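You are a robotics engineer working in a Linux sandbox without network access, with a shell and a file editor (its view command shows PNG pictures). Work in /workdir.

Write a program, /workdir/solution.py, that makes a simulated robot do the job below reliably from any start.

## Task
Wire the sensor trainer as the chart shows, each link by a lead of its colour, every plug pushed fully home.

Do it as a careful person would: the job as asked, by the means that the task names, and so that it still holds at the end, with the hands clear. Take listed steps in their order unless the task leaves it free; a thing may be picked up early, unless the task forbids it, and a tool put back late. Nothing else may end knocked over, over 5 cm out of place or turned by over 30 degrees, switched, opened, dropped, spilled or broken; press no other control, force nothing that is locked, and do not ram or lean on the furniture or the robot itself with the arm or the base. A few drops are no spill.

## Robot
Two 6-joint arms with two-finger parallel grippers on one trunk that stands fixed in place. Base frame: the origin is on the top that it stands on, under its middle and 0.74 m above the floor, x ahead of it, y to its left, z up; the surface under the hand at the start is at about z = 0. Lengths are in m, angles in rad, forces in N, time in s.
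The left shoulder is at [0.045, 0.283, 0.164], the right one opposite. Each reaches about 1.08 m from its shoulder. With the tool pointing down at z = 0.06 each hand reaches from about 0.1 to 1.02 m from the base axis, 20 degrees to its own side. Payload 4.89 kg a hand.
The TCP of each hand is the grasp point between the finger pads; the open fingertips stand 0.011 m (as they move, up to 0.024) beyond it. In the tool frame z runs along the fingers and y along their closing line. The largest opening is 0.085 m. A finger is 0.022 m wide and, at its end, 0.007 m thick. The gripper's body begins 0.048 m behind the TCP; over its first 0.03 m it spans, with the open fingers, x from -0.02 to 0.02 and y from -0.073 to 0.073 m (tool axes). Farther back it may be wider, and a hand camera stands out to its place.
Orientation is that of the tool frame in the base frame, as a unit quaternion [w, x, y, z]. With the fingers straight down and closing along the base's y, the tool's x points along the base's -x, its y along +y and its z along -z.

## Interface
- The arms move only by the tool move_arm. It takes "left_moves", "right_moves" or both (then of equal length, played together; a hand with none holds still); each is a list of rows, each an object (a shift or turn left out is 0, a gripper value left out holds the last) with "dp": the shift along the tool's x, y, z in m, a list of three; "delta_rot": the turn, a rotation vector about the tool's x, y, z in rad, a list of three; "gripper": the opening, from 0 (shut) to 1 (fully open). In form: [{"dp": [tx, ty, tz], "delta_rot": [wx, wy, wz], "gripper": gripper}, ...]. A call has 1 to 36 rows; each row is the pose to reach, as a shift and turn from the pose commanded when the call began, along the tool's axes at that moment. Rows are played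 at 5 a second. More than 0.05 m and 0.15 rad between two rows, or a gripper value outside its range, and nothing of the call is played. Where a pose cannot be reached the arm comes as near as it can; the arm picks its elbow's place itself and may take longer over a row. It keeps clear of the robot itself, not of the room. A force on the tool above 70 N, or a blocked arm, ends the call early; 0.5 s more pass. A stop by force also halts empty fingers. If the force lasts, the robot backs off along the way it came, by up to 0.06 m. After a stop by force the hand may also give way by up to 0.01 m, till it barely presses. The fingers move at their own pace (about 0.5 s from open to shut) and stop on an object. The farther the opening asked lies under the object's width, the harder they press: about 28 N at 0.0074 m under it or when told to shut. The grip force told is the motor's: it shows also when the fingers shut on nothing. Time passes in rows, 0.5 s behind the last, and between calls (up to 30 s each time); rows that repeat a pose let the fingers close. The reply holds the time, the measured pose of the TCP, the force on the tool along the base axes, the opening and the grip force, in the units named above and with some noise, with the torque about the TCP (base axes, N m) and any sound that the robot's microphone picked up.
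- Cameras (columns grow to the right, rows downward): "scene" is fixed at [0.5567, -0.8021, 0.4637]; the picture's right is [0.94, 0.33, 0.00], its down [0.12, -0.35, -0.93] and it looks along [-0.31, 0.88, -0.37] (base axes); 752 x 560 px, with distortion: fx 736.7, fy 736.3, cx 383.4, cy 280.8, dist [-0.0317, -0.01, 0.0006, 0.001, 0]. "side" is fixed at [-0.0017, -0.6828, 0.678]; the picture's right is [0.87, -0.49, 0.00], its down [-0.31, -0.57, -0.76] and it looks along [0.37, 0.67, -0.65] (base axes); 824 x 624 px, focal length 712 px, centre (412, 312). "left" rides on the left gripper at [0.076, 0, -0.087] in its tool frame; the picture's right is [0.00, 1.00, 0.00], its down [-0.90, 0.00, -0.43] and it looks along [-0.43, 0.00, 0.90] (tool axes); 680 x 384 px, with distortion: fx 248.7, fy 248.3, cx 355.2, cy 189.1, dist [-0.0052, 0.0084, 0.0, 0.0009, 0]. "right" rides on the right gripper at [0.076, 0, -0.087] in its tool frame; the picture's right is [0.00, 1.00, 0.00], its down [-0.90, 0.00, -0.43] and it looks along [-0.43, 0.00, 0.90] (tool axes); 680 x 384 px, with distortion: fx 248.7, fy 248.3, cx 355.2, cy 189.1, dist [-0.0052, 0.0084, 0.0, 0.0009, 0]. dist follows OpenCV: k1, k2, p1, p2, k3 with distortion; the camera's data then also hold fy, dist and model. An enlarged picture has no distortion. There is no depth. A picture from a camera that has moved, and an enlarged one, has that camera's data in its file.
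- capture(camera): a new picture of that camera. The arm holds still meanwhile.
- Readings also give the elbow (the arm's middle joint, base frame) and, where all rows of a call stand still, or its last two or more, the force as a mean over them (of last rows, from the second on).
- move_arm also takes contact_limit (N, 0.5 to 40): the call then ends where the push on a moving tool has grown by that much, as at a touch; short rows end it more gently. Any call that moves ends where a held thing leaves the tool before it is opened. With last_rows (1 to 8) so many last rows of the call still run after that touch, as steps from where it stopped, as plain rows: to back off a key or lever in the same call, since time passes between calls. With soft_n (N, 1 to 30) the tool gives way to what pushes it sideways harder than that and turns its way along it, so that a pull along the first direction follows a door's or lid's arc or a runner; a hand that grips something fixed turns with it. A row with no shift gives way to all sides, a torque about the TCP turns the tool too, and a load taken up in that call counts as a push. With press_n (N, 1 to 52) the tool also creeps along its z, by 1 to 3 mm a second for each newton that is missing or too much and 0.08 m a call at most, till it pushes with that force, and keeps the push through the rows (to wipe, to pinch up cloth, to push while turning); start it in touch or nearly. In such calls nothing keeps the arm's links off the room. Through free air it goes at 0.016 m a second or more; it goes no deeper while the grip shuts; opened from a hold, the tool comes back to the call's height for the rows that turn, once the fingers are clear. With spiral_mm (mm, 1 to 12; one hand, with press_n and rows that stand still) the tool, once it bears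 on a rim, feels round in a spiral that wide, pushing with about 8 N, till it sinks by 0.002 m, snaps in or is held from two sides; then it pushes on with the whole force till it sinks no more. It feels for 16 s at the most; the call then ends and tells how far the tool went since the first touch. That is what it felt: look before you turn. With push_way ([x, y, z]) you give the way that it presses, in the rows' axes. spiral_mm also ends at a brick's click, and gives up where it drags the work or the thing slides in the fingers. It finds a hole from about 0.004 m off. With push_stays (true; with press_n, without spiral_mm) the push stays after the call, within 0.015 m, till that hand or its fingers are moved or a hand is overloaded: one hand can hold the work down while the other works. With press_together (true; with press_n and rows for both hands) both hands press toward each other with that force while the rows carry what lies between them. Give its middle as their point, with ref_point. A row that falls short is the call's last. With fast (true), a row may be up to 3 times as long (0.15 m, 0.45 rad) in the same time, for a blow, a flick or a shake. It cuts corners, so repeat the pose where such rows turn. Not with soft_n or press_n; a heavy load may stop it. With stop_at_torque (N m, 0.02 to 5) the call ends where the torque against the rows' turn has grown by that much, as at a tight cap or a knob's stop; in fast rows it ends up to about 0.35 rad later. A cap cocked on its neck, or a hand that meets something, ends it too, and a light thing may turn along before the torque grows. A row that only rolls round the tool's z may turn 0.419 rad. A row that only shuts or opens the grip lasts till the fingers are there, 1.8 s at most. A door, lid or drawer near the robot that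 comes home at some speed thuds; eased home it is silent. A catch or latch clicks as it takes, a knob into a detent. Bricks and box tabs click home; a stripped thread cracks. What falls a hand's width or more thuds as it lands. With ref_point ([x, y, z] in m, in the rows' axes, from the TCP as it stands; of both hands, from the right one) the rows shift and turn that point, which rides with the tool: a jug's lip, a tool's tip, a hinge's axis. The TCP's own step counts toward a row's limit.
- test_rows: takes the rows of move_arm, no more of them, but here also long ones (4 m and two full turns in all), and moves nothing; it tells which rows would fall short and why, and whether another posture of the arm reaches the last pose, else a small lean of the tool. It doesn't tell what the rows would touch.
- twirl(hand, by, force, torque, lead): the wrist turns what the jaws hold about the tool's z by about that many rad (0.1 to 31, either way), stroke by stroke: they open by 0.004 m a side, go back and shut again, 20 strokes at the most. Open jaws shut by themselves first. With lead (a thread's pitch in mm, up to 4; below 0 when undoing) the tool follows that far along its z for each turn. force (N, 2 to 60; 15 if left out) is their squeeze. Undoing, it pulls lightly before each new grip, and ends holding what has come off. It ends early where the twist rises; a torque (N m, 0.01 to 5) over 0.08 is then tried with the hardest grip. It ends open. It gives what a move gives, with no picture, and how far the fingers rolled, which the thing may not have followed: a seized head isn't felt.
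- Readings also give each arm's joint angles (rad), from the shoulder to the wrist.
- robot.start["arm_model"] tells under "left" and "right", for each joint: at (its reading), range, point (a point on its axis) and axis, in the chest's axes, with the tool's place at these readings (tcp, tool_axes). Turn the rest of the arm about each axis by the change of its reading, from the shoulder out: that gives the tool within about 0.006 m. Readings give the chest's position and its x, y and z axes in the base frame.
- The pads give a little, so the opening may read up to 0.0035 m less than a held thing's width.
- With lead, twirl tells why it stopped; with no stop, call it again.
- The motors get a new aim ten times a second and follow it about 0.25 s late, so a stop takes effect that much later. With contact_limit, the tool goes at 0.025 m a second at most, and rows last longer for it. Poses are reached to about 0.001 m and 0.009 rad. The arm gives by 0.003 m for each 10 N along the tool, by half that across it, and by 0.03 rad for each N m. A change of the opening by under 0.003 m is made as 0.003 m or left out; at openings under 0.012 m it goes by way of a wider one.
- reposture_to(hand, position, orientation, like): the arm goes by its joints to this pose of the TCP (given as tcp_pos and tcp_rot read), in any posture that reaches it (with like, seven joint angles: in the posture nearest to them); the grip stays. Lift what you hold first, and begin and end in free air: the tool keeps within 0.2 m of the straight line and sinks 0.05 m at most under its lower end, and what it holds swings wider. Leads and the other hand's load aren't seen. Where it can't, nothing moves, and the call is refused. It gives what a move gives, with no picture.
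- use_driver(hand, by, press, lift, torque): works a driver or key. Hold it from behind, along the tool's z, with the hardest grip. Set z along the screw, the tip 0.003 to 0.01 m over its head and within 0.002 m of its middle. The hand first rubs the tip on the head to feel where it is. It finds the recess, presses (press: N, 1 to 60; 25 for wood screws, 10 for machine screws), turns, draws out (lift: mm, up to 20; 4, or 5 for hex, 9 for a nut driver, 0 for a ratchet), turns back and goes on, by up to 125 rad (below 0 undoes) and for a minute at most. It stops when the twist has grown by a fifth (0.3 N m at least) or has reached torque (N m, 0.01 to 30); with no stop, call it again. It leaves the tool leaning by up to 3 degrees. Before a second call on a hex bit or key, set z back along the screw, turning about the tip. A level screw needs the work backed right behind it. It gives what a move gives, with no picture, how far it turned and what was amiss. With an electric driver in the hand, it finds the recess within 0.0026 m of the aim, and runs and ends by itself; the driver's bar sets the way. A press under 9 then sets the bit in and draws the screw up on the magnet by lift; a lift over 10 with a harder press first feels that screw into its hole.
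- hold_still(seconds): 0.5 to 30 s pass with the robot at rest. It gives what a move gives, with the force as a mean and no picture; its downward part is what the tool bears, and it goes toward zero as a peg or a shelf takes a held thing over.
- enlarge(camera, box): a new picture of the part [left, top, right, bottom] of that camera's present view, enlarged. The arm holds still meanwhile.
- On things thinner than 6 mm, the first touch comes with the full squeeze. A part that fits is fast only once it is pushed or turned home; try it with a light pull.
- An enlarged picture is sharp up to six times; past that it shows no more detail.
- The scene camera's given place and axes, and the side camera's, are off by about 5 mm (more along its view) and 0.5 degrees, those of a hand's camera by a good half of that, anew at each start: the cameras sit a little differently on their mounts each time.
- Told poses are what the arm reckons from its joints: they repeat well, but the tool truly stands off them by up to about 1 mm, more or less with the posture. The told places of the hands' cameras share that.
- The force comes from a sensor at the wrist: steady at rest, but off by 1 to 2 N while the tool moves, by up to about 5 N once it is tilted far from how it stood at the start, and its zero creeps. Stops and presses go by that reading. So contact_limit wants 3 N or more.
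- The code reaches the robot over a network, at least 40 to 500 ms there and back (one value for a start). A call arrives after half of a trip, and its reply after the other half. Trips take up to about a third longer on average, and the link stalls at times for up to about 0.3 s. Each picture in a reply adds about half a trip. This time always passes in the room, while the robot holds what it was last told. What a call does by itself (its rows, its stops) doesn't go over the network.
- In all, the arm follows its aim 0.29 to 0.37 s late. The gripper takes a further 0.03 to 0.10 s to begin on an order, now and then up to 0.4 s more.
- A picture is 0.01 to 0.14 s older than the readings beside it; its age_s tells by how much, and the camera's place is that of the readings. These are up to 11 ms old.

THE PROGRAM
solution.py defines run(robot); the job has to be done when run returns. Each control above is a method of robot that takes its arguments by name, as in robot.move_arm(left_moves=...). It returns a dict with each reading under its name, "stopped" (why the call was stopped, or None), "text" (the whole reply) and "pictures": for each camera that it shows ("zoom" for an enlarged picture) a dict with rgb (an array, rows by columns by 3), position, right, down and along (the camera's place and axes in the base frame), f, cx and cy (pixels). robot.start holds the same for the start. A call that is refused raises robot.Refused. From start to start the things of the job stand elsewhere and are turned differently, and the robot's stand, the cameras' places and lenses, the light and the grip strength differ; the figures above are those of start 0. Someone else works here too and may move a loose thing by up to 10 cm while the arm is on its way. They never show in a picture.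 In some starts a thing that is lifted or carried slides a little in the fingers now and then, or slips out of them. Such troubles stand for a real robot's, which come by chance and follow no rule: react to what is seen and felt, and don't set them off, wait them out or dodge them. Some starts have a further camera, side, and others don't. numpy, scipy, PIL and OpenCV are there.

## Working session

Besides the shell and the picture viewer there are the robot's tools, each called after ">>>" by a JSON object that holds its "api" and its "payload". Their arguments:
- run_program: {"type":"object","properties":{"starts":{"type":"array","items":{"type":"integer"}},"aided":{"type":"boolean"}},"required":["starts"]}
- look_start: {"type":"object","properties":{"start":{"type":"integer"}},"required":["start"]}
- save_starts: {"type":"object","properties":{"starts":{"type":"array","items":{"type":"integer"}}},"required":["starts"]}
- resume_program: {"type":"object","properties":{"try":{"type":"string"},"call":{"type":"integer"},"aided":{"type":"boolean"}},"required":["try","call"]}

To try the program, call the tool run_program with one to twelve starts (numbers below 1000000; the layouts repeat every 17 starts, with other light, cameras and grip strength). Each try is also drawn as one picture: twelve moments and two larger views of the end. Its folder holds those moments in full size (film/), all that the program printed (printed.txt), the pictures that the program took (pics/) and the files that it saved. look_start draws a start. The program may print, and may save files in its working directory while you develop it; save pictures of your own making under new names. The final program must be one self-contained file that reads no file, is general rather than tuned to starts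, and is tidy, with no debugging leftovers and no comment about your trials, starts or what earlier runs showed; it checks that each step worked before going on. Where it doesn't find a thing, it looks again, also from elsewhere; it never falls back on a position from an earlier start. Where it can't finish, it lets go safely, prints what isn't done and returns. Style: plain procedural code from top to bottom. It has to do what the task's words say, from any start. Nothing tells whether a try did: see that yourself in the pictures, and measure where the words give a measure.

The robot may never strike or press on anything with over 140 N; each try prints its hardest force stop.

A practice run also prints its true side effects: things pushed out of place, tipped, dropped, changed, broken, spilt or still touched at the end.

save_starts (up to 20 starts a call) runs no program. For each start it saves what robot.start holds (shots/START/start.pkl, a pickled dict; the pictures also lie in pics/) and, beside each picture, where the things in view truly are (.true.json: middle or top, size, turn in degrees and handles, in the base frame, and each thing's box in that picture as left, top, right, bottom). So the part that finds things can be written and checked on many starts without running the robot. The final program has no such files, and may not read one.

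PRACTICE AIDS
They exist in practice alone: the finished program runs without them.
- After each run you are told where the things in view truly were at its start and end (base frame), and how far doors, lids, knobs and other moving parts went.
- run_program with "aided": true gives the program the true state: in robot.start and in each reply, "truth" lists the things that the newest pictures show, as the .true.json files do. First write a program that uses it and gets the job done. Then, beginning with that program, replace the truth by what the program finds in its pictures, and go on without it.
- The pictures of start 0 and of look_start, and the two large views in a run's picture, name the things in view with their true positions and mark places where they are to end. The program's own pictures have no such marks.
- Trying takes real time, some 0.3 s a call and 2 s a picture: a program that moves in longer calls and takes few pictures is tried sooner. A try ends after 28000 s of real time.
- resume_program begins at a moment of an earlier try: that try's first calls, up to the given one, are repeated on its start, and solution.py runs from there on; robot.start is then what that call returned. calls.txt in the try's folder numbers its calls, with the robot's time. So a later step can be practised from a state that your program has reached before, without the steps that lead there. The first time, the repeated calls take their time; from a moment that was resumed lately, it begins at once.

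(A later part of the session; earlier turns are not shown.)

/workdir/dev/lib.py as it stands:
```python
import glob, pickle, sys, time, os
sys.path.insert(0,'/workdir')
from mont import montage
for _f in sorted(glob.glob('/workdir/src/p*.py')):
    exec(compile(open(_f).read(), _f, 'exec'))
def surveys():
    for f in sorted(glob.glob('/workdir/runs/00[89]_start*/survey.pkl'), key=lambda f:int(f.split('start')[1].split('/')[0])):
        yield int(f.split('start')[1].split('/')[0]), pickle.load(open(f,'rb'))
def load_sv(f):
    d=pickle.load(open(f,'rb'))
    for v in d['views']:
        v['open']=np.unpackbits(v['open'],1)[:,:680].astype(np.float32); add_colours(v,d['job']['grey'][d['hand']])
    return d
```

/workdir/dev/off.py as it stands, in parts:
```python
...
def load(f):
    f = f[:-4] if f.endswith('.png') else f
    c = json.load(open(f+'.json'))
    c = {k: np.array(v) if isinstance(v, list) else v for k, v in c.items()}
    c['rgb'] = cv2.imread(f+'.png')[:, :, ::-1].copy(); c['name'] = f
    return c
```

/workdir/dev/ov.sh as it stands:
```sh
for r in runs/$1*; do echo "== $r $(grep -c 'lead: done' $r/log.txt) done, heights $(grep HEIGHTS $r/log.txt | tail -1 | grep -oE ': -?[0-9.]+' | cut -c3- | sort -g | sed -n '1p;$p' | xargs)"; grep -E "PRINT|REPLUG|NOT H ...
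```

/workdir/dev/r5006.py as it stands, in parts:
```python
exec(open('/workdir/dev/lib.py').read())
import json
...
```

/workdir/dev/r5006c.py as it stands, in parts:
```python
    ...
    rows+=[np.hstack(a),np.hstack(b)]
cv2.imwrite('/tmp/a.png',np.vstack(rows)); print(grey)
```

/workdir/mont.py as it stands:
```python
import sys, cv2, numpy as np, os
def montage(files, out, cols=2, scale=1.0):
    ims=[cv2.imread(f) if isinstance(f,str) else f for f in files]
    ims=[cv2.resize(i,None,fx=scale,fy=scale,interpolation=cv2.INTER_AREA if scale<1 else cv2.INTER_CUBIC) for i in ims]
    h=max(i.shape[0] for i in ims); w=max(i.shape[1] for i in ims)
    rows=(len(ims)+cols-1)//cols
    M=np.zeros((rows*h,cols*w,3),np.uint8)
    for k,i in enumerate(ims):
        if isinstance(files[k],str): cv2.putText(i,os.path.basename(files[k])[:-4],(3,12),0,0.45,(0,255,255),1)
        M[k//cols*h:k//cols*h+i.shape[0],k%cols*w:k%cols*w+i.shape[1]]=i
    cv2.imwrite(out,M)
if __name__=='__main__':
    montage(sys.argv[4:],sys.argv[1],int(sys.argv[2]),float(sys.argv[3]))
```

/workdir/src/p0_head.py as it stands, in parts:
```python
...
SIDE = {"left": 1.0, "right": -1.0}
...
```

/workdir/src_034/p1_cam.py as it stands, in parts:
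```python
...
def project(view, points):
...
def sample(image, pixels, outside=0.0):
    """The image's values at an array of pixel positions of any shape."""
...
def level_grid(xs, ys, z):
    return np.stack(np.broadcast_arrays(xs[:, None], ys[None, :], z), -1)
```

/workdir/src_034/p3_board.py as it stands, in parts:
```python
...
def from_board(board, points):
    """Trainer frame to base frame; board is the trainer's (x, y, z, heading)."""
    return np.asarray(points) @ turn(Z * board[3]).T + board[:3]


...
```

>>> {"api": "run_program", "payload": {"starts": [0,1,2,3,4,5,6,8,9,11,13,15], "aided": true}}

```text
start 0: the program ran to its end; ended at 339 s after 123 calls; force stops 0; side effects: none; picture: runs/035_start0/film.png
truly, at the start (base frame, m): yellow lead middle [0.374, 0.217, 0.004]; yellow plug middle [0.307, 0.248, 0.008], turned -78.0 degrees; yellow plug middle [0.318, 0.197, 0.008], turned -78.0 degrees; yellow lead middle [0.343, 0.099, 0.003]; yellow plug middle [0.264, 0.13, 0.008], turned -102.0 degrees; yellow plug middle [0.253, 0.079, 0.008], turned -102.0 degrees; yellow lead middle [0.332, 0.0, 0.003]; yellow plug middle [0.236, 0.03, 0.008], turned -80.0 degrees; yellow plug middle [0.245, -0.021, 0.008], turned -81.0 degrees; blue lead middle [0.29, -0.139, 0.006]; blue plug middle [0.208, -0.084, 0.007], turned -109.0 degrees; blue plug middle [0.191, -0.134, 0.008], turned -104.0 degrees; blue lead middle [0.269, -0.2, 0.004]; blue plug middle [0.17, -0.206, 0.007], turned -72.0 degrees; blue plug middle [0.188, -0.254, 0.008], turned -73.0 degrees; red lead middle [0.203, -0.193, 0.003]
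truly, at the end (base frame, m): yellow lead middle [0.374, 0.217, 0.004]; yellow plug middle [0.307, 0.248, 0.008], turned -78.0 degrees; yellow plug middle [0.318, 0.197, 0.008], turned -78.0 degrees; yellow lead middle [0.343, 0.099, 0.003]; yellow plug middle [0.264, 0.13, 0.008], turned -102.0 degrees; yellow plug middle [0.253, 0.079, 0.008], turned -102.0 degrees; yellow lead middle [0.332, 0.0, 0.003]; yellow plug middle [0.236, 0.03, 0.008], turned -80.0 degrees; yellow plug middle [0.245, -0.021, 0.008], turned -81.0 degrees; blue lead middle [0.297, -0.111, 0.016]; blue plug middle [0.233, -0.127, 0.008], turned -32.0 degrees; blue plug middle [0.202, -0.081, 0.009], turned -119.0 degrees; blue lead middle [0.267, -0.195, 0.004]; blue plug middle [0.168, -0.201, 0.008], turned -71.0 degrees; blue plug middle [0.187, -0.254, 0.008], turned -70.0 degrees; red lead middle [0.204, -0.193, 0.003]

start 1: the program ran to its end; ended at 324 s after 121 calls; force stops 0; side effects: none; picture: runs/035_start1/film.png
truly, at the start (base frame, m): yellow lead middle [0.307, 0.356, 0.003]; yellow plug middle [0.209, 0.353, 0.008], turned -73.0 degrees; yellow plug middle [0.224, 0.304, 0.008], turned -73.0 degrees; yellow lead middle [0.167, 0.052, 0.003]; yellow plug middle [0.084, 0.105, 0.008], turned -107.0 degrees; yellow plug middle [0.069, 0.055, 0.008], turned -107.0 degrees; yellow lead middle [0.244, 0.071, 0.004]; yellow plug middle [0.155, 0.114, 0.008], turned -100.0 degrees; yellow plug middle [0.146, 0.063, 0.007], turned -100.0 degrees; blue lead middle [0.341, -0.048, 0.032]; blue plug middle [0.279, 0.009, 0.008], turned -115.0 degrees; blue plug middle [0.257, -0.038, 0.008], turned -115.0 degrees; blue lead middle [0.255,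 -0.089, 0.003]; blue plug middle [0.159, -0.057, 0.008], turned -87.0 degrees; blue plug middle [0.162, -0.109, 0.008], turned -87.0 degrees; red lead middle [0.328, -0.216, 0.003]
truly, at the end (base frame, m): yellow lead middle [0.307, 0.356, 0.003]; yellow plug middle [0.209, 0.353, 0.008], turned -73.0 degrees; yellow plug middle [0.224, 0.304, 0.008], turned -73.0 degrees; yellow lead middle [0.167, 0.052, 0.003]; yellow plug middle [0.084, 0.105, 0.008], turned -107.0 degrees; yellow plug middle [0.069, 0.055, 0.008], turned -107.0 degrees; yellow lead middle [0.244, 0.071, 0.004]; yellow plug middle [0.155, 0.114, 0.008], turned -100.0 degrees; yellow plug middle [0.146, 0.063, 0.007], turned -100.0 degrees; blue lead middle [0.341, -0.048, 0.032]; blue plug middle [0.279, 0.009, 0.008], turned -115.0 degrees; blue plug middle [0.257, -0.038, 0.008], turned -115.0 degrees; blue lead middle [0.255, -0.089, 0.003]; blue plug middle [0.159, -0.057, 0.008], turned -87.0 degrees; blue plug middle [0.162, -0.109, 0.008], turned -87.0 degrees; red lead middle [0.272, -0.175, 0.007]

start 2: the program ran to its end; ended at 322 s after 126 calls; force stops 0; side effects: none; picture: runs/035_start2/film.png
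truly, at the start (base frame, m): yellow lead middle [0.377, 0.37, 0.003]; yellow plug middle [0.279, 0.374, 0.008], turned -77.0 degrees; yellow plug middle [0.291, 0.324, 0.008], turned -77.0 degrees; yellow lead middle [0.233, 0.103, 0.003]; yellow plug middle [0.157, 0.119, 0.008], turned -116.0 degrees; yellow plug middle [0.134, 0.073, 0.008], turned -116.0 degrees; yellow lead middle [0.352, 0.057, 0.003]; yellow plug middle [0.265, 0.077, 0.008], turned -65.0 degrees; yellow plug middle [0.286, 0.03, 0.008], turned -65.0 degrees; blue lead middle [0.336, -0.067, 0.003]; blue plug middle [0.256, -0.044, 0.008], turned -106.0 degrees; blue plug middle [0.242, -0.093, 0.008], turned -106.0 degrees; blue lead middle [0.377, -0.145, 0.031]; blue plug middle [0.29, -0.158, 0.008], turned -70.0 degrees; blue plug middle [0.307, -0.207, 0.008], turned -70.0 degrees; red lead middle [0.312, -0.237, 0.003]
truly, at the end (base frame, m): yellow lead middle [0.377, 0.37, 0.003]; yellow plug middle [0.279, 0.374, 0.008], turned -77.0 degrees; yellow plug middle [0.291, 0.324, 0.008], turned -77.0 degrees; yellow lead middle [0.233, 0.103, 0.003]; yellow plug middle [0.157, 0.119, 0.008], turned -116.0 degrees; yellow plug middle [0.135, 0.073, 0.008], turned -116.0 degrees; yellow lead middle [0.332, 0.04, 0.005]; yellow plug middle [0.362, 0.098, 0.009], turned -56.0 degrees; yellow plug middle [0.321, 0.097, 0.008], turned -8.0 degrees; blue lead middle [0.336, -0.067, 0.003]; blue plug middle [0.256, -0.044, 0.008], turned -106.0 degrees; blue plug middle [0.242, -0.093, 0.008], turned -106.0 degrees; blue lead middle [0.377, -0.145, 0.031]; blue plug middle [0.29, -0.158, 0.008], turned -70.0 degrees; blue plug middle [0.307, -0.207, 0.008], turned -70.0 degrees; red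 lead middle [0.312, -0.237, 0.003]

start 3: the program ran to its end; ended at 301 s after 122 calls; force stops 0; side effects: none; picture: runs/035_start3/film.png
truly, at the start (base frame, m): yellow lead middle [0.38, 0.32, 0.003]; yellow plug middle [0.289, 0.356, 0.008], turned -96.0 degrees; yellow plug middle [0.283, 0.305, 0.008], turned -97.0 degrees; yellow lead middle [0.352, 0.193, 0.021]; yellow plug middle [0.259, 0.176, 0.007], turned -62.0 degrees; yellow plug middle [0.284, 0.13, 0.008], turned -62.0 degrees; yellow lead middle [0.294, 0.08, 0.003]; yellow plug middle [0.202, 0.114, 0.008], turned -95.0 degrees; yellow plug middle [0.198, 0.062, 0.008], turned -95.0 degrees; blue lead middle [0.302, -0.054, 0.003]; blue plug middle [0.208, -0.026, 0.008], turned -91.0 degrees; blue plug middle [0.206, -0.078, 0.008], turned -91.0 degrees; blue lead middle [0.359, -0.171, 0.004]; blue plug middle [0.289, -0.155, 0.008], turned -92.0 degrees; blue plug middle [0.288, -0.207, 0.008], turned -92.0 degrees; red lead middle [0.381, -0.281, 0.003]
truly, at the end (base frame, m): yellow lead middle [0.38, 0.32, 0.003]; yellow plug middle [0.289, 0.356, 0.008], turned -96.0 degrees; yellow plug middle [0.283, 0.305, 0.008], turned -97.0 degrees; yellow lead middle [0.352, 0.193, 0.021]; yellow plug middle [0.259, 0.176, 0.007], turned -62.0 degrees; yellow plug middle [0.284, 0.13, 0.008], turned -62.0 degrees; yellow lead middle [0.294, 0.08, 0.003]; yellow plug middle [0.202, 0.114, 0.008], turned -95.0 degrees; yellow plug middle [0.198, 0.062, 0.008], turned -95.0 degrees; blue lead middle [0.302, -0.054, 0.003]; blue plug middle [0.208, -0.026, 0.008], turned -91.0 degrees; blue plug middle [0.206, -0.078, 0.008], turned -91.0 degrees; blue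 lead middle [0.355, -0.176, 0.003]; blue plug middle [0.289, -0.155, 0.008], turned -93.0 degrees; blue plug middle [0.277, -0.214, 0.008], turned -92.0 degrees; red lead middle [0.309, -0.243, 0.023]

start 4: the program ran to its end; ended at 365 s after 126 calls; force stops 0; side effects: none; picture: runs/035_start4/film.png
truly, at the start (base frame, m): yellow lead middle [0.247, 0.275, 0.003]; yellow plug middle [0.163, 0.324, 0.008], turned -105.0 degrees; yellow plug middle [0.15, 0.275, 0.008], turned -105.0 degrees; yellow lead middle [0.238, 0.15, 0.003]; yellow plug middle [0.14, 0.149, 0.008], turned -74.0 degrees; yellow plug middle [0.155, 0.099, 0.008], turned -74.0 degrees; yellow lead middle [0.368, 0.095, 0.006]; yellow plug middle [0.315, 0.121, 0.008], turned -96.0 degrees; yellow plug middle [0.309, 0.069, 0.008], turned -96.0 degrees; blue lead middle [0.261, -0.041, 0.003]; blue plug middle [0.19, -0.002, 0.008], turned -128.0 degrees; blue plug middle [0.158, -0.043, 0.008], turned -128.0 degrees; blue lead middle [0.362, -0.111, 0.003]; blue plug middle [0.307, -0.074, 0.008], turned -107.0 degrees; blue plug middle [0.292, -0.123, 0.008], turned -107.0 degrees; red lead middle [0.404, -0.277, 0.003]
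truly, at the end (base frame, m): yellow lead middle [0.248, 0.276, 0.003]; yellow plug middle [0.163, 0.324, 0.008], turned -105.0 degrees; yellow plug middle [0.15, 0.275, 0.008], turned -105.0 degrees; yellow lead middle [0.238, 0.15, 0.003]; yellow plug middle [0.14, 0.149, 0.008], turned -74.0 degrees; yellow plug middle [0.155, 0.099, 0.008], turned -74.0 degrees; yellow lead middle [0.329, 0.208, 0.01]; yellow plug middle [0.315, 0.195, 0.008], turned -42.0 degrees; yellow plug middle [0.27, 0.203, 0.01], turned -112.0 degrees; blue lead middle [0.261, -0.041, 0.003]; blue plug middle [0.19, -0.002, 0.008], turned -128.0 degrees; blue plug middle [0.158, -0.043, 0.008], turned -128.0 degrees; blue lead middle [0.362, -0.111, 0.003]; blue plug middle [0.307, -0.074, 0.008], turned -107.0 degrees; blue plug middle [0.292, -0.123, 0.008], turned -107.0 degrees; red lead middle [0.404, -0.277, 0.003]

start 5: the program ran to its end; ended at 319 s after 125 calls; force stops 0; side effects: none; picture: runs/035_start5/film.png
truly, at the start (base frame, m): yellow lead middle [0.207, 0.105, 0.003]; yellow plug middle [0.131, 0.167, 0.008], turned -114.0 degrees; yellow plug middle [0.11, 0.119, 0.008], turned -114.0 degrees; yellow lead middle [0.236, 0.043, 0.004]; yellow plug middle [0.139, 0.067, 0.008], turned -90.0 degrees; yellow plug middle [0.144, 0.015, 0.008], turned -90.0 degrees; yellow lead middle [0.355, 0.054, 0.004]; yellow plug middle [0.297, 0.086, 0.008], turned -116.0 degrees; yellow plug middle [0.273, 0.042, 0.007], turned -117.0 degrees; blue lead middle [0.364, -0.073, 0.004]; blue plug middle [0.302, -0.035, 0.008], turned -92.0 degrees; blue plug middle [0.3, -0.087, 0.008], turned -92.0 degrees; blue lead middle [0.339, -0.165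, 0.004]; blue plug middle [0.246, -0.146, 0.008], turned -75.0 degrees; blue plug middle [0.26, -0.195, 0.008], turned -75.0 degrees; red lead middle [0.273, -0.191, 0.003]
truly, at the end (base frame, m): yellow lead middle [0.207, 0.105, 0.003]; yellow plug middle [0.131, 0.167, 0.008], turned -114.0 degrees; yellow plug middle [0.11, 0.119, 0.008], turned -114.0 degrees; yellow lead middle [0.236, 0.045, 0.004]; yellow plug middle [0.139, 0.067, 0.008], turned -90.0 degrees; yellow plug middle [0.144, 0.015, 0.008], turned -89.0 degrees; yellow lead middle [0.293, 0.272, 0.027]; yellow plug middle [0.317, 0.235, 0.011], turned -54.0 degrees; yellow plug middle [0.29, 0.19, 0.01], turned -30.0 degrees; blue lead middle [0.364, -0.073, 0.004]; blue plug middle [0.302, -0.035, 0.008], turned -92.0 degrees; blue plug middle [0.3, -0.087, 0.008], turned -92.0 degrees; blue lead middle [0.339, -0.165, 0.004]; blue plug middle [0.246, -0.146, 0.008], turned -75.0 degrees; blue plug middle [0.26, -0.195, 0.008], turned -75.0 degrees; red lead middle [0.273, -0.191, 0.003]

start 6: the program ran to its end; ended at 300 s after 123 calls; force stops 0; side effects: none; picture: runs/035_start6/film.png
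truly, at the start (base frame, m): yellow lead middle [0.32, 0.282, 0.003]; yellow plug middle [0.222, 0.279, 0.008], turned -73.0 degrees; yellow plug middle [0.237, 0.23, 0.008], turned -73.0 degrees; yellow lead middle [0.39, 0.163, 0.042]; yellow plug middle [0.327, 0.165, 0.007], turned -89.0 degrees; yellow plug middle [0.322, 0.103, 0.007], turned -84.0 degrees; yellow lead middle [0.309, 0.075, 0.003]; yellow plug middle [0.211, 0.069, 0.008], turned -71.0 degrees; yellow plug middle [0.228, 0.02, 0.008], turned -71.0 degrees; blue lead middle [0.371, -0.058, 0.003]; blue plug middle [0.317, -0.057, 0.008], turned -60.0 degrees; blue plug middle [0.343, -0.101, 0.008], turned -60.0 degrees; blue lead middle [0.241, -0.122, 0.003]; blue plug middle [0.148, -0.091, 0.008], turned -93.0 degrees; blue plug middle [0.145, -0.143, 0.008], turned -93.0 degrees; red lead middle [0.308, -0.272, 0.003]
truly, at the end (base frame, m): yellow lead middle [0.32, 0.282, 0.003]; yellow plug middle [0.222, 0.279, 0.008], turned -73.0 degrees; yellow plug middle [0.237, 0.23, 0.008], turned -73.0 degrees; yellow lead middle [0.386, 0.165, 0.038]; yellow plug middle [0.32, 0.162, 0.008], turned -90.0 degrees; yellow plug middle [0.322, 0.104, 0.008], turned -85.0 degrees; yellow lead middle [0.309, 0.075, 0.003]; yellow plug middle [0.211, 0.069, 0.008], turned -71.0 degrees; yellow plug middle [0.228, 0.02, 0.008], turned -71.0 degrees; blue lead middle [0.266, -0.115, 0.008]; blue plug middle [0.247, -0.074, 0.007], turned -2.0 degrees; blue plug middle [0.262, -0.098, 0.015], turned 74.0 degrees; blue lead middle [0.24, -0.131, 0.003]; blue plug middle [0.148, -0.091, 0.008], turned -98.0 degrees; blue plug middle [0.144, -0.143, 0.008], turned -100.0 degrees; red lead middle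 [0.308, -0.272, 0.003]

start 8: the program ran to its end; ended at 342 s after 125 calls; force stops 0; side effects: none; picture: runs/035_start8/film.png
truly, at the start (base frame, m): yellow lead middle [0.306, 0.467, 0.003]; yellow plug middle [0.217, 0.427, 0.008], turned -50.0 degrees; yellow plug middle [0.25, 0.387, 0.008], turned -51.0 degrees; yellow lead middle [0.25, 0.161, 0.003]; yellow plug middle [0.167, 0.214, 0.008], turned -107.0 degrees; yellow plug middle [0.152, 0.165, 0.008], turned -107.0 degrees; yellow lead middle [0.34, 0.188, 0.008]; yellow plug middle [0.241, 0.189, 0.008], turned -69.0 degrees; yellow plug middle [0.261, 0.142, 0.008], turned -68.0 degrees; blue lead middle [0.354, 0.042, 0.003]; blue plug middle [0.277, 0.066, 0.008], turned -89.0 degrees; blue plug middle [0.278, 0.014, 0.008], turned -89.0 degrees; blue lead middle [0.279, -0.047, 0.003]; blue plug middle [0.181, -0.042, 0.008], turned -77.0 degrees; blue plug middle [0.193, -0.093, 0.008], turned -77.0 degrees; red lead middle [0.391, -0.167, 0.003]
truly, at the end (base frame, m): yellow lead middle [0.306, 0.467, 0.003]; yellow plug middle [0.217, 0.427, 0.008], turned -50.0 degrees; yellow plug middle [0.25, 0.387, 0.008], turned -51.0 degrees; yellow lead middle [0.25, 0.156, 0.003]; yellow plug middle [0.17, 0.213, 0.008], turned -108.0 degrees; yellow plug middle [0.152, 0.165, 0.008], turned -109.0 degrees; yellow lead middle [0.318, 0.285, 0.005]; yellow plug middle [0.291, 0.211, 0.008], turned -29.0 degrees; yellow plug middle [0.217, 0.302, 0.008], turned -90.0 degrees; blue lead middle [0.353, 0.042, 0.003]; blue plug middle [0.277, 0.066, 0.008], turned -89.0 degrees; blue plug middle [0.278, 0.014, 0.008], turned -89.0 degrees; blue lead middle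 [0.279, -0.047, 0.003]; blue plug middle [0.181, -0.042, 0.008], turned -77.0 degrees; blue plug middle [0.193, -0.093, 0.008], turned -77.0 degrees; red lead middle [0.391, -0.167, 0.003]

start 9: the program ran to its end; ended at 333 s after 125 calls; force stops 0; side effects: none; picture: runs/035_start9/film.png
truly, at the start (base frame, m): yellow lead middle [0.322, 0.255, 0.003]; yellow plug middle [0.246, 0.317, 0.008], turned -114.0 degrees; yellow plug middle [0.225, 0.269, 0.008], turned -114.0 degrees; yellow lead middle [0.384, 0.184, 0.037]; yellow plug middle [0.31, 0.234, 0.008], turned -103.0 degrees; yellow plug middle [0.299, 0.184, 0.008], turned -103.0 degrees; yellow lead middle [0.325, 0.118, 0.003]; yellow plug middle [0.227, 0.121, 0.008], turned -76.0 degrees; yellow plug middle [0.239, 0.071, 0.008], turned -76.0 degrees; blue lead middle [0.333, -0.009, 0.008]; blue plug middle [0.235, 0.005, 0.008], turned -81.0 degrees; blue plug middle [0.243, -0.047, 0.008], turned -81.0 degrees; blue lead middle [0.266, -0.062, 0.003]; blue plug middle [0.167, -0.068, 0.008], turned -71.0 degrees; blue plug middle [0.184, -0.117, 0.008], turned -71.0 degrees; red lead middle [0.381, -0.31, 0.003]
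truly, at the end (base frame, m): yellow lead middle [0.321, 0.25, 0.003]; yellow plug middle [0.247, 0.316, 0.008], turned -117.0 degrees; yellow plug middle [0.225, 0.269, 0.008], turned -115.0 degrees; yellow lead middle [0.267, 0.13, 0.041]; yellow plug middle [0.252, 0.14, 0.007], turned 111.0 degrees; yellow plug middle [0.283, 0.241, 0.011], turned 19.0 degrees; yellow lead middle [0.325, 0.118, 0.003]; yellow plug middle [0.228, 0.12, 0.007], turned -77.0 degrees; yellow plug middle [0.239, 0.071, 0.008], turned -76.0 degrees; blue lead middle [0.333, -0.009, 0.008]; blue plug middle [0.235, 0.005, 0.008], turned -81.0 degrees; blue plug middle [0.243, -0.047, 0.008], turned -81.0 degrees; blue lead middle [0.266, -0.062, 0.003]; blue plug middle [0.167, -0.068, 0.008], turned -71.0 degrees; blue plug middle [0.184, -0.117, 0.008], turned -71.0 degrees; red lead middle [0.381, -0.31, 0.003]

start 11: the program ran to its end; ended at 352 s after 126 calls; force stops 0; side effects: none; picture: runs/035_start11/film.png
truly, at the start (base frame, m): yellow lead middle [0.413, 0.304, 0.003]; yellow plug middle [0.32, 0.335, 0.008], turned -92.0 degrees; yellow plug middle [0.318, 0.283, 0.008], turned -93.0 degrees; yellow lead middle [0.313, 0.129, 0.004]; yellow plug middle [0.215, 0.158, 0.008], turned -95.0 degrees; yellow plug middle [0.222, 0.108, 0.008], turned -91.0 degrees; yellow lead middle [0.287, 0.058, 0.003]; yellow plug middle [0.19, 0.051, 0.008], turned -69.0 degrees; yellow plug middle [0.206, 0.001, 0.008], turned -72.0 degrees; blue lead middle [0.343, -0.111, 0.004]; blue plug middle [0.255, -0.089, 0.008], turned -88.0 degrees; blue plug middle [0.257, -0.14, 0.008], turned -88.0 degrees; blue lead middle [0.259, -0.083, 0.003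]; blue plug middle [0.161, -0.091, 0.008], turned -70.0 degrees; blue plug middle [0.179, -0.139, 0.008], turned -70.0 degrees; red lead middle [0.439, -0.395, 0.003]
truly, at the end (base frame, m): yellow lead middle [0.345, 0.155, 0.033]; yellow plug middle [0.425, 0.22, 0.019], turned -180.0 degrees; yellow plug middle [0.284, 0.256, 0.009], turned -165.0 degrees; yellow lead middle [0.324, 0.137, 0.028]; yellow plug middle [0.216, 0.168, 0.009], turned -133.0 degrees; yellow plug middle [0.256, 0.143, 0.011], turned -162.0 degrees; yellow lead middle [0.287, 0.061, 0.003]; yellow plug middle [0.193, 0.053, 0.008], turned -63.0 degrees; yellow plug middle [0.206, 0.001, 0.008], turned -71.0 degrees; blue lead middle [0.343, -0.111, 0.004]; blue plug middle [0.255, -0.089, 0.008], turned -88.0 degrees; blue plug middle [0.257, -0.14, 0.008], turned -88.0 degrees; blue lead middle [0.259, -0.083, 0.003]; blue plug middle [0.161, -0.091, 0.008], turned -70.0 degrees; blue plug middle [0.179, -0.139, 0.008], turned -70.0 degrees; red lead middle [0.439, -0.395, 0.003]

start 13: the program ran to its end; ended at 340 s after 126 calls; force stops 0; side effects: none; picture: runs/035_start13/film.png
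truly, at the start (base frame, m): yellow lead middle [0.314, 0.272, 0.003]; yellow plug middle [0.221, 0.3, 0.008], turned -91.0 degrees; yellow plug middle [0.219, 0.248, 0.008], turned -91.0 degrees; yellow lead middle [0.309, 0.136, 0.003]; yellow plug middle [0.239, 0.197, 0.008], turned -125.0 degrees; yellow plug middle [0.209, 0.155, 0.008], turned -125.0 degrees; yellow lead middle [0.345, 0.083, 0.005]; yellow plug middle [0.272, 0.151, 0.008], turned -94.0 degrees; yellow plug middle [0.269, 0.1, 0.008], turned -94.0 degrees; blue lead middle [0.353, -0.083, 0.003]; blue plug middle [0.287, -0.108, 0.008], turned -87.0 degrees; blue plug middle [0.291, -0.16, 0.008], turned -86.0 degrees; blue lead middle [0.211, -0.113, 0.003]; blue plug middle [0.147, -0.038, 0.008], turned -124.0 degrees; blue plug middle [0.118, -0.081, 0.008], turned -124.0 degrees; red lead middle [0.203, -0.222, 0.003]
truly, at the end (base frame, m): yellow lead middle [0.314, 0.272, 0.003]; yellow plug middle [0.22, 0.3, 0.008], turned -91.0 degrees; yellow plug middle [0.219, 0.248, 0.008], turned -91.0 degrees; yellow lead middle [0.323, 0.223, 0.021]; yellow plug middle [0.369, 0.153, 0.009], turned -146.0 degrees; yellow plug middle [0.289, 0.122, 0.008], turned 168.0 degrees; yellow lead middle [0.352, 0.174, 0.013]; yellow plug middle [0.255, 0.152, 0.008], turned 72.0 degrees; yellow plug middle [0.317, 0.122, 0.009], turned 121.0 degrees; blue lead middle [0.353, -0.083, 0.003]; blue plug middle [0.287, -0.108, 0.008], turned -87.0 degrees; blue plug middle [0.291, -0.16, 0.008], turned -86.0 degrees; blue lead middle [0.211, -0.113, 0.003]; blue plug middle [0.147, -0.038, 0.008], turned -124.0 degrees; blue plug middle [0.118, -0.081, 0.008], turned -124.0 degrees; red lead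 middle [0.203, -0.222, 0.003]

start 15: the program ran to its end; ended at 338 s after 120 calls; force stops 0; side effects: none; picture: runs/035_start15/film.png
truly, at the start (base frame, m): yellow lead middle [0.323, 0.315, 0.003]; yellow plug middle [0.266, 0.364, 0.008], turned -109.0 degrees; yellow plug middle [0.249, 0.315, 0.008], turned -109.0 degrees; yellow lead middle [0.18, 0.146, 0.003]; yellow plug middle [0.088, 0.147, 0.008], turned -87.0 degrees; yellow plug middle [0.091, 0.096, 0.008], turned -87.0 degrees; yellow lead middle [0.327, 0.107, 0.032]; yellow plug middle [0.244, 0.129, 0.008], turned -81.0 degrees; yellow plug middle [0.248, 0.092, 0.007], turned -88.0 degrees; blue lead middle [0.339, 0.003, 0.04]; blue plug middle [0.258, 0.019, 0.008], turned -69.0 degrees; blue plug middle [0.277, -0.029, 0.008], turned -69.0 degrees; blue lead middle [0.228, 0.024, 0.003]; blue plug middle [0.13, 0.017, 0.008], turned -71.0 degrees; blue plug middle [0.148, -0.032, 0.008], turned -70.0 degrees; red lead middle [0.35, -0.304, 0.003]
truly, at the end (base frame, m): yellow lead middle [0.323, 0.315, 0.003]; yellow plug middle [0.266, 0.364, 0.008], turned -109.0 degrees; yellow plug middle [0.249, 0.315, 0.008], turned -109.0 degrees; yellow lead middle [0.18, 0.146, 0.003]; yellow plug middle [0.088, 0.147, 0.008], turned -87.0 degrees; yellow plug middle [0.091, 0.096, 0.008], turned -87.0 degrees; yellow lead middle [0.327, 0.107, 0.032]; yellow plug middle [0.244, 0.129, 0.008], turned -81.0 degrees; yellow plug middle [0.248, 0.092, 0.007], turned -88.0 degrees; blue lead middle [0.339, 0.003, 0.04]; blue plug middle [0.258, 0.019, 0.008], turned -69.0 degrees; blue plug middle [0.277, -0.029, 0.008], turned -69.0 degrees; blue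 lead middle [0.228, 0.024, 0.003]; blue plug middle [0.13, 0.017, 0.008], turned -71.0 degrees; blue plug middle [0.148, -0.032, 0.008], turned -70.0 degrees; red lead middle [0.305, -0.123, 0.02]
```

```bash
cd /workdir; for r in runs/035_start*; do echo "== $r"; grep -E "PRINT|CABLE GRIPS|>>|Error" $r/log.txt | grep -v "NOT DONE" | sed -e 's/ lk .*//' -e 's/the force on the tool changed by as much as was asked/LIMIT/' | cut -c1-110 | cut -d']' -f2-; grep "     draw" $r/log.txt | awk '{printf "%s ", $7}'; echo; done 2>&1 | cut -c1-150
python3 - <<'P'
exec(open('/workdir/dev/lib.py').read())
rows=[]
for s in (0,1,2,3,4,5,6,8,9,11,13,15):
    for k in (2,3,4):
        d=pickle.load(open(f'/workdir/runs/035_start{s}/sv{k:02d}.pkl','rb')); v=d['views'][2]; b=d['job']['board'][d['hand']]
        g=from_board(b,level_grid(np.arange(0.10,-0.30,-0.0018),np.arange(0.2,-0.2,-0.0018)+0.15*SIDE[d['hand']],0.01))
        im=(255*(sample(v['rgb'],project(v,g))[...,::-1]/255.)**0.7).astype(np.uint8).copy(); cv2.putText(im,f'{s}:{k}',(3,14),0,0.5,(0,255,0),2); rows.append(im)
montage(rows,'/tmp/a.png',6)
P
```

```text
== runs/035_start0
 PRINT DROP ('LAMP', 'OUT 1', 'blue') [85.0, 0.0, 60.0]
 PRINT DRAW OUT blue  [355, -167, 10] hd -48 tilt 77
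   CABLE GRIPS [([404.3, -264.7, 66.0], 0, 9.1), ([406.7, -269.0, 66.0], 0, 9.4)]
 PRINT DRAW OUT blue  [244, -132, 9] hd 71 tilt 85
   CABLE GRIPS [([261.3, -99.4, 24.9], 0, 1.1), ([265.3, -96.3, 24.4], 0, 1.5)]
    >> stopped in row 10 (right hand): LIMIT [261.3, -99.5, 28.5]
0.0184 0.0184 0.0032 0.0032 0.0032 0.0181 0.0181 0.0181 0.0 0.0 0.0 
== runs/035_start1
 PRINT DROP ('SUPPLY', '24 V', 'red') [40.0, 0.0, 60.0]
 PRINT DRAW OUT red  [327, -167, 18] hd -42 tilt 47
   CABLE GRIPS [([355.9, -190.9, 66.0], 0, 4.7), ([360.2, -193.4, 66.0], 0, 4.9)]
 PRINT DRAW OUT red  [327, -224, 8] hd -42 tilt 86
   CABLE GRIPS [([349.2, -258.0, 24.2], -3, 1.3), ([347.7, -262.7, 24.2], -3, 1.7)]
    >> stopped in row 10 (right hand): LIMIT [350.2, -258.5, 27.1]
0.0179 0.0179 0.0 0.0 0.0 0.0179 0.0179 0.0179 0.0028 0.0028 0.0028 
== runs/035_start11
 PRINT DROP ('LIGHT', 'IN 3', 'yellow') [-50.0, 0.0, 60.0]
 PRINT DRAW OUT yellow  [370, 113, 19] hd 58 tilt 60
   CABLE GRIPS [([407.5, 146.4, 66.7], 0, 6.1), ([412.1, 147.7, 66.7], 0, 6.1)]
 PRINT DRAW OUT yellow  [221, 110, 8] hd -2 tilt 90
   CABLE GRIPS [([259.2, 108.4, 24.9], 0, 2.9), ([264.2, 108.3, 24.9], 0, 3.9)]
    >> stopped in row 10 (left hand): LIMIT [259.6, 108.2, 28.0]
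0.0181 0.0181 0.0029 0.0032 0.0032 0.0181 0.0181 0.0181 0.0032 0.0032 0.0032 
== runs/035_start13
 PRINT DROP ('METAL', 'IN 1', 'yellow') [40.0, 0.0, 60.0]
 PRINT DRAW OUT yellow  [284, 152, 8] hd 2 tilt 88
   CABLE GRIPS [([322.4, 152.6, 24.9], 0, 0.9), ([327.4, 152.7, 25.1], 0, 1.2)]
    >> stopped in row 10 (left hand): LIMIT [322.0, 152.3, 28.0]
 PRINT DRAW OUT yellow  [300, 114, 12] hd 33 tilt 79
   CABLE GRIPS [([325.0, 139.4, 35.8], 0, 2.4), ([326.9, 143.7, 37.6], 0, 2.8)]
0.0183 0.0183 0.0183 0.0032 0.0032 0.0032 0.0181 0.0181 0.0043 0.0041 0.0041 
== runs/035_start15
 PRINT DROP ('SUPPLY', '24 V', 'red') [-50.0, 0.0, 60.0]
 PRINT DRAW OUT red  [284, -193, 8] hd -40 tilt 87
   CABLE GRIPS [([313.8, -217.2, 24.4], 0, 5.7), ([388.5, -253.0, 24.4], 0, 6.0)]
 PRINT DRAW OUT red  [288, -250, 8] hd 82 tilt 90
   CABLE GRIPS [([292.9, -212.4, 24.4], 0, 1.1), ([293.1, -207.5, 24.4], 0, 1.4)]
0.0185 0.0185 0.0024 0.0024 0.0024 0.0185 0.0185 0.0024 0.0024 0.0024 
== runs/035_start2
 PRINT DROP ('LIMIT', 'IN 2', 'yellow') [40.0, 0.0, 60.0]
 PRINT DRAW OUT yellow  [417, 142, 49] hd -40 tilt 84
   CABLE GRIPS [([451.3, 119.5, 71.1], 0, 1.9), ([446.4, 119.1, 69.8], 0, 2.3)]
 PRINT DRAW OUT yellow  [360, 95, 9] hd -148 tilt 92
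   CABLE GRIPS [([327.8, 74.9, 24.3], -3, 1.0), ([323.6, 72.3, 24.3], -3, 1.4)]
    >> stopped in row 8 (left hand): LIMIT [327.9, 75.3, 38.9]
0.0178 0.0178 0.003 0.003 0.003 0.0185 0.0185 0.0185 0.0 0.0 0.0 
== runs/035_start3
 PRINT DROP ('SUPPLY', '24 V', 'red') [-50.0, 0.0, 60.0]
 PRINT DRAW OUT red  [377, -242, 12] hd 105 tilt 75
   CABLE GRIPS [([368.0, -206.3, 31.3], 3, 11.2), ([367.4, -202.6, 28.0], 3, 18.2)]
    >> stopped in row 10 (right hand): LIMIT [368.1, -205.7, 39.2]
 PRINT DRAW OUT red  [307, -273, 8] hd 95 tilt 89
   CABLE GRIPS [([303.4, -235.2, 24.2], 0, 1.3), ([326.9, -212.0, 40.8], 0, 3.3)]
    >> stopped in row 10 (right hand): LIMIT [304.2, -234.6, 27.4]
0.0176 0.018 0.018 0.0029 0.002 0.0011 0.018 0.018 0.018 0.0024 0.0024 0.0024 
== runs/035_start4
 PRINT DROP ('LIGHT', 'IN 3', 'yellow') [40.0, 0.0, 60.0]
 PRINT DRAW OUT yellow  [381, 155, 19] hd -29 tilt 38
   CABLE GRIPS [([405.2, 121.9, 66.7], -3, 5.4), ([406.1, 126.7, 66.7], -3, 5.4)]
 PRINT DRAW OUT yellow  [272, 204, 10] hd -26 tilt 82
   CABLE GRIPS [([305.1, 185.7, 28.6], 0, 1.4), ([308.3, 182.0, 27.7], 0, 2.1)]
    >> stopped in row 9 (left hand): LIMIT [305.6, 185.3, 39.5]
0.0175 0.0175 0.0031 0.0031 0.0031 0.0179 0.0179 0.0179 0.0 0.0 0.0 
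== runs/035_start5
 PRINT DROP ('METAL', 'IN 1', 'yellow') [40.0, 0.0, 60.0]
 PRINT DRAW OUT yellow  [404, 234, 50] hd 98 tilt 83
   CABLE GRIPS [([389.0, 272.2, 56.8], 3, 6.1), ([392.9, 271.0, 59.8], 3, 6.5)]
 PRINT DRAW OUT yellow  [380, 250, 8] hd 105 tilt 90
   CABLE GRIPS [([371.5, 287.0, 25.0], 3, 1.2), ([370.7, 291.8, 25.0], 3, 1.5)]
0.0183 0.0183 0.0028 0.0025 0.0025 0.0177 0.0177 0.0031 0.0031 0.0031 
== runs/035_start6
 PRINT DROP ('LAMP', 'OUT 1', 'blue') [-50.0, 0.0, 60.0]
 PRINT DRAW OUT blue  [324, -90, 8] hd -60 tilt 89
   CABLE GRIPS [([338.9, -128.4, 24.6], -3, 1.2), ([337.0, -133.1, 24.6], -3, 1.5)]
 PRINT DRAW OUT blue  [305, -8, 8] hd -17 tilt 89
   CABLE GRIPS [([341.3, -17.4, 24.6], 0, 1.2), ([345.2, -20.3, 24.6], 0, 1.7)]
    >> stopped in row 10 (right hand): LIMIT [341.1, -17.3, 28.2]
0.0184 0.0184 0.0023 0.0023 0.0023 0.0179 0.0179 0.0179 0.0023 0.0021 0.0021 
== runs/035_start8
 PRINT DROP ('LIMIT', 'IN 2', 'yellow') [-50.0, 0.0, 60.0]
 PRINT DRAW OUT yellow  [369, 188, 9] hd -75 tilt 86
   CABLE GRIPS [([400.7, 98.5, 71.7], 0, 5.8), ([401.8, 93.7, 72.7], 0, 5.8)]
 PRINT DRAW OUT yellow  [310, 175, 9] hd 101 tilt 86
   CABLE GRIPS [([303.2, 211.9, 24.3], 3, 1.4), ([302.3, 216.6, 24.3], 3, 1.9)]
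0.018 0.018 0.0033 0.0033 0.0033 0.018 0.018 0.0033 0.0033 0.0033 
== runs/035_start9
 PRINT DROP ('LIGHT', 'IN 3', 'yellow') [85.0, 0.0, 60.0]
 PRINT DRAW OUT yellow  [379, 239, 16] hd -70 tilt 59
   CABLE GRIPS [([402.7, 147.0, 66.2], 0, 7.9), ([402.9, 142.0, 66.2], 0, 8.2)]
 PRINT DRAW OUT yellow  [465, 189, 50] hd -116 tilt 88
   CABLE GRIPS [([443.6, 153.3, 69.4], -3, 2.2), ([439.6, 150.8, 71.0], -3, 2.5)]
0.018 0.018 0.0035 0.0032 0.0032 0.0185 0.0185 0.0027 0.0027 0.0027 
```

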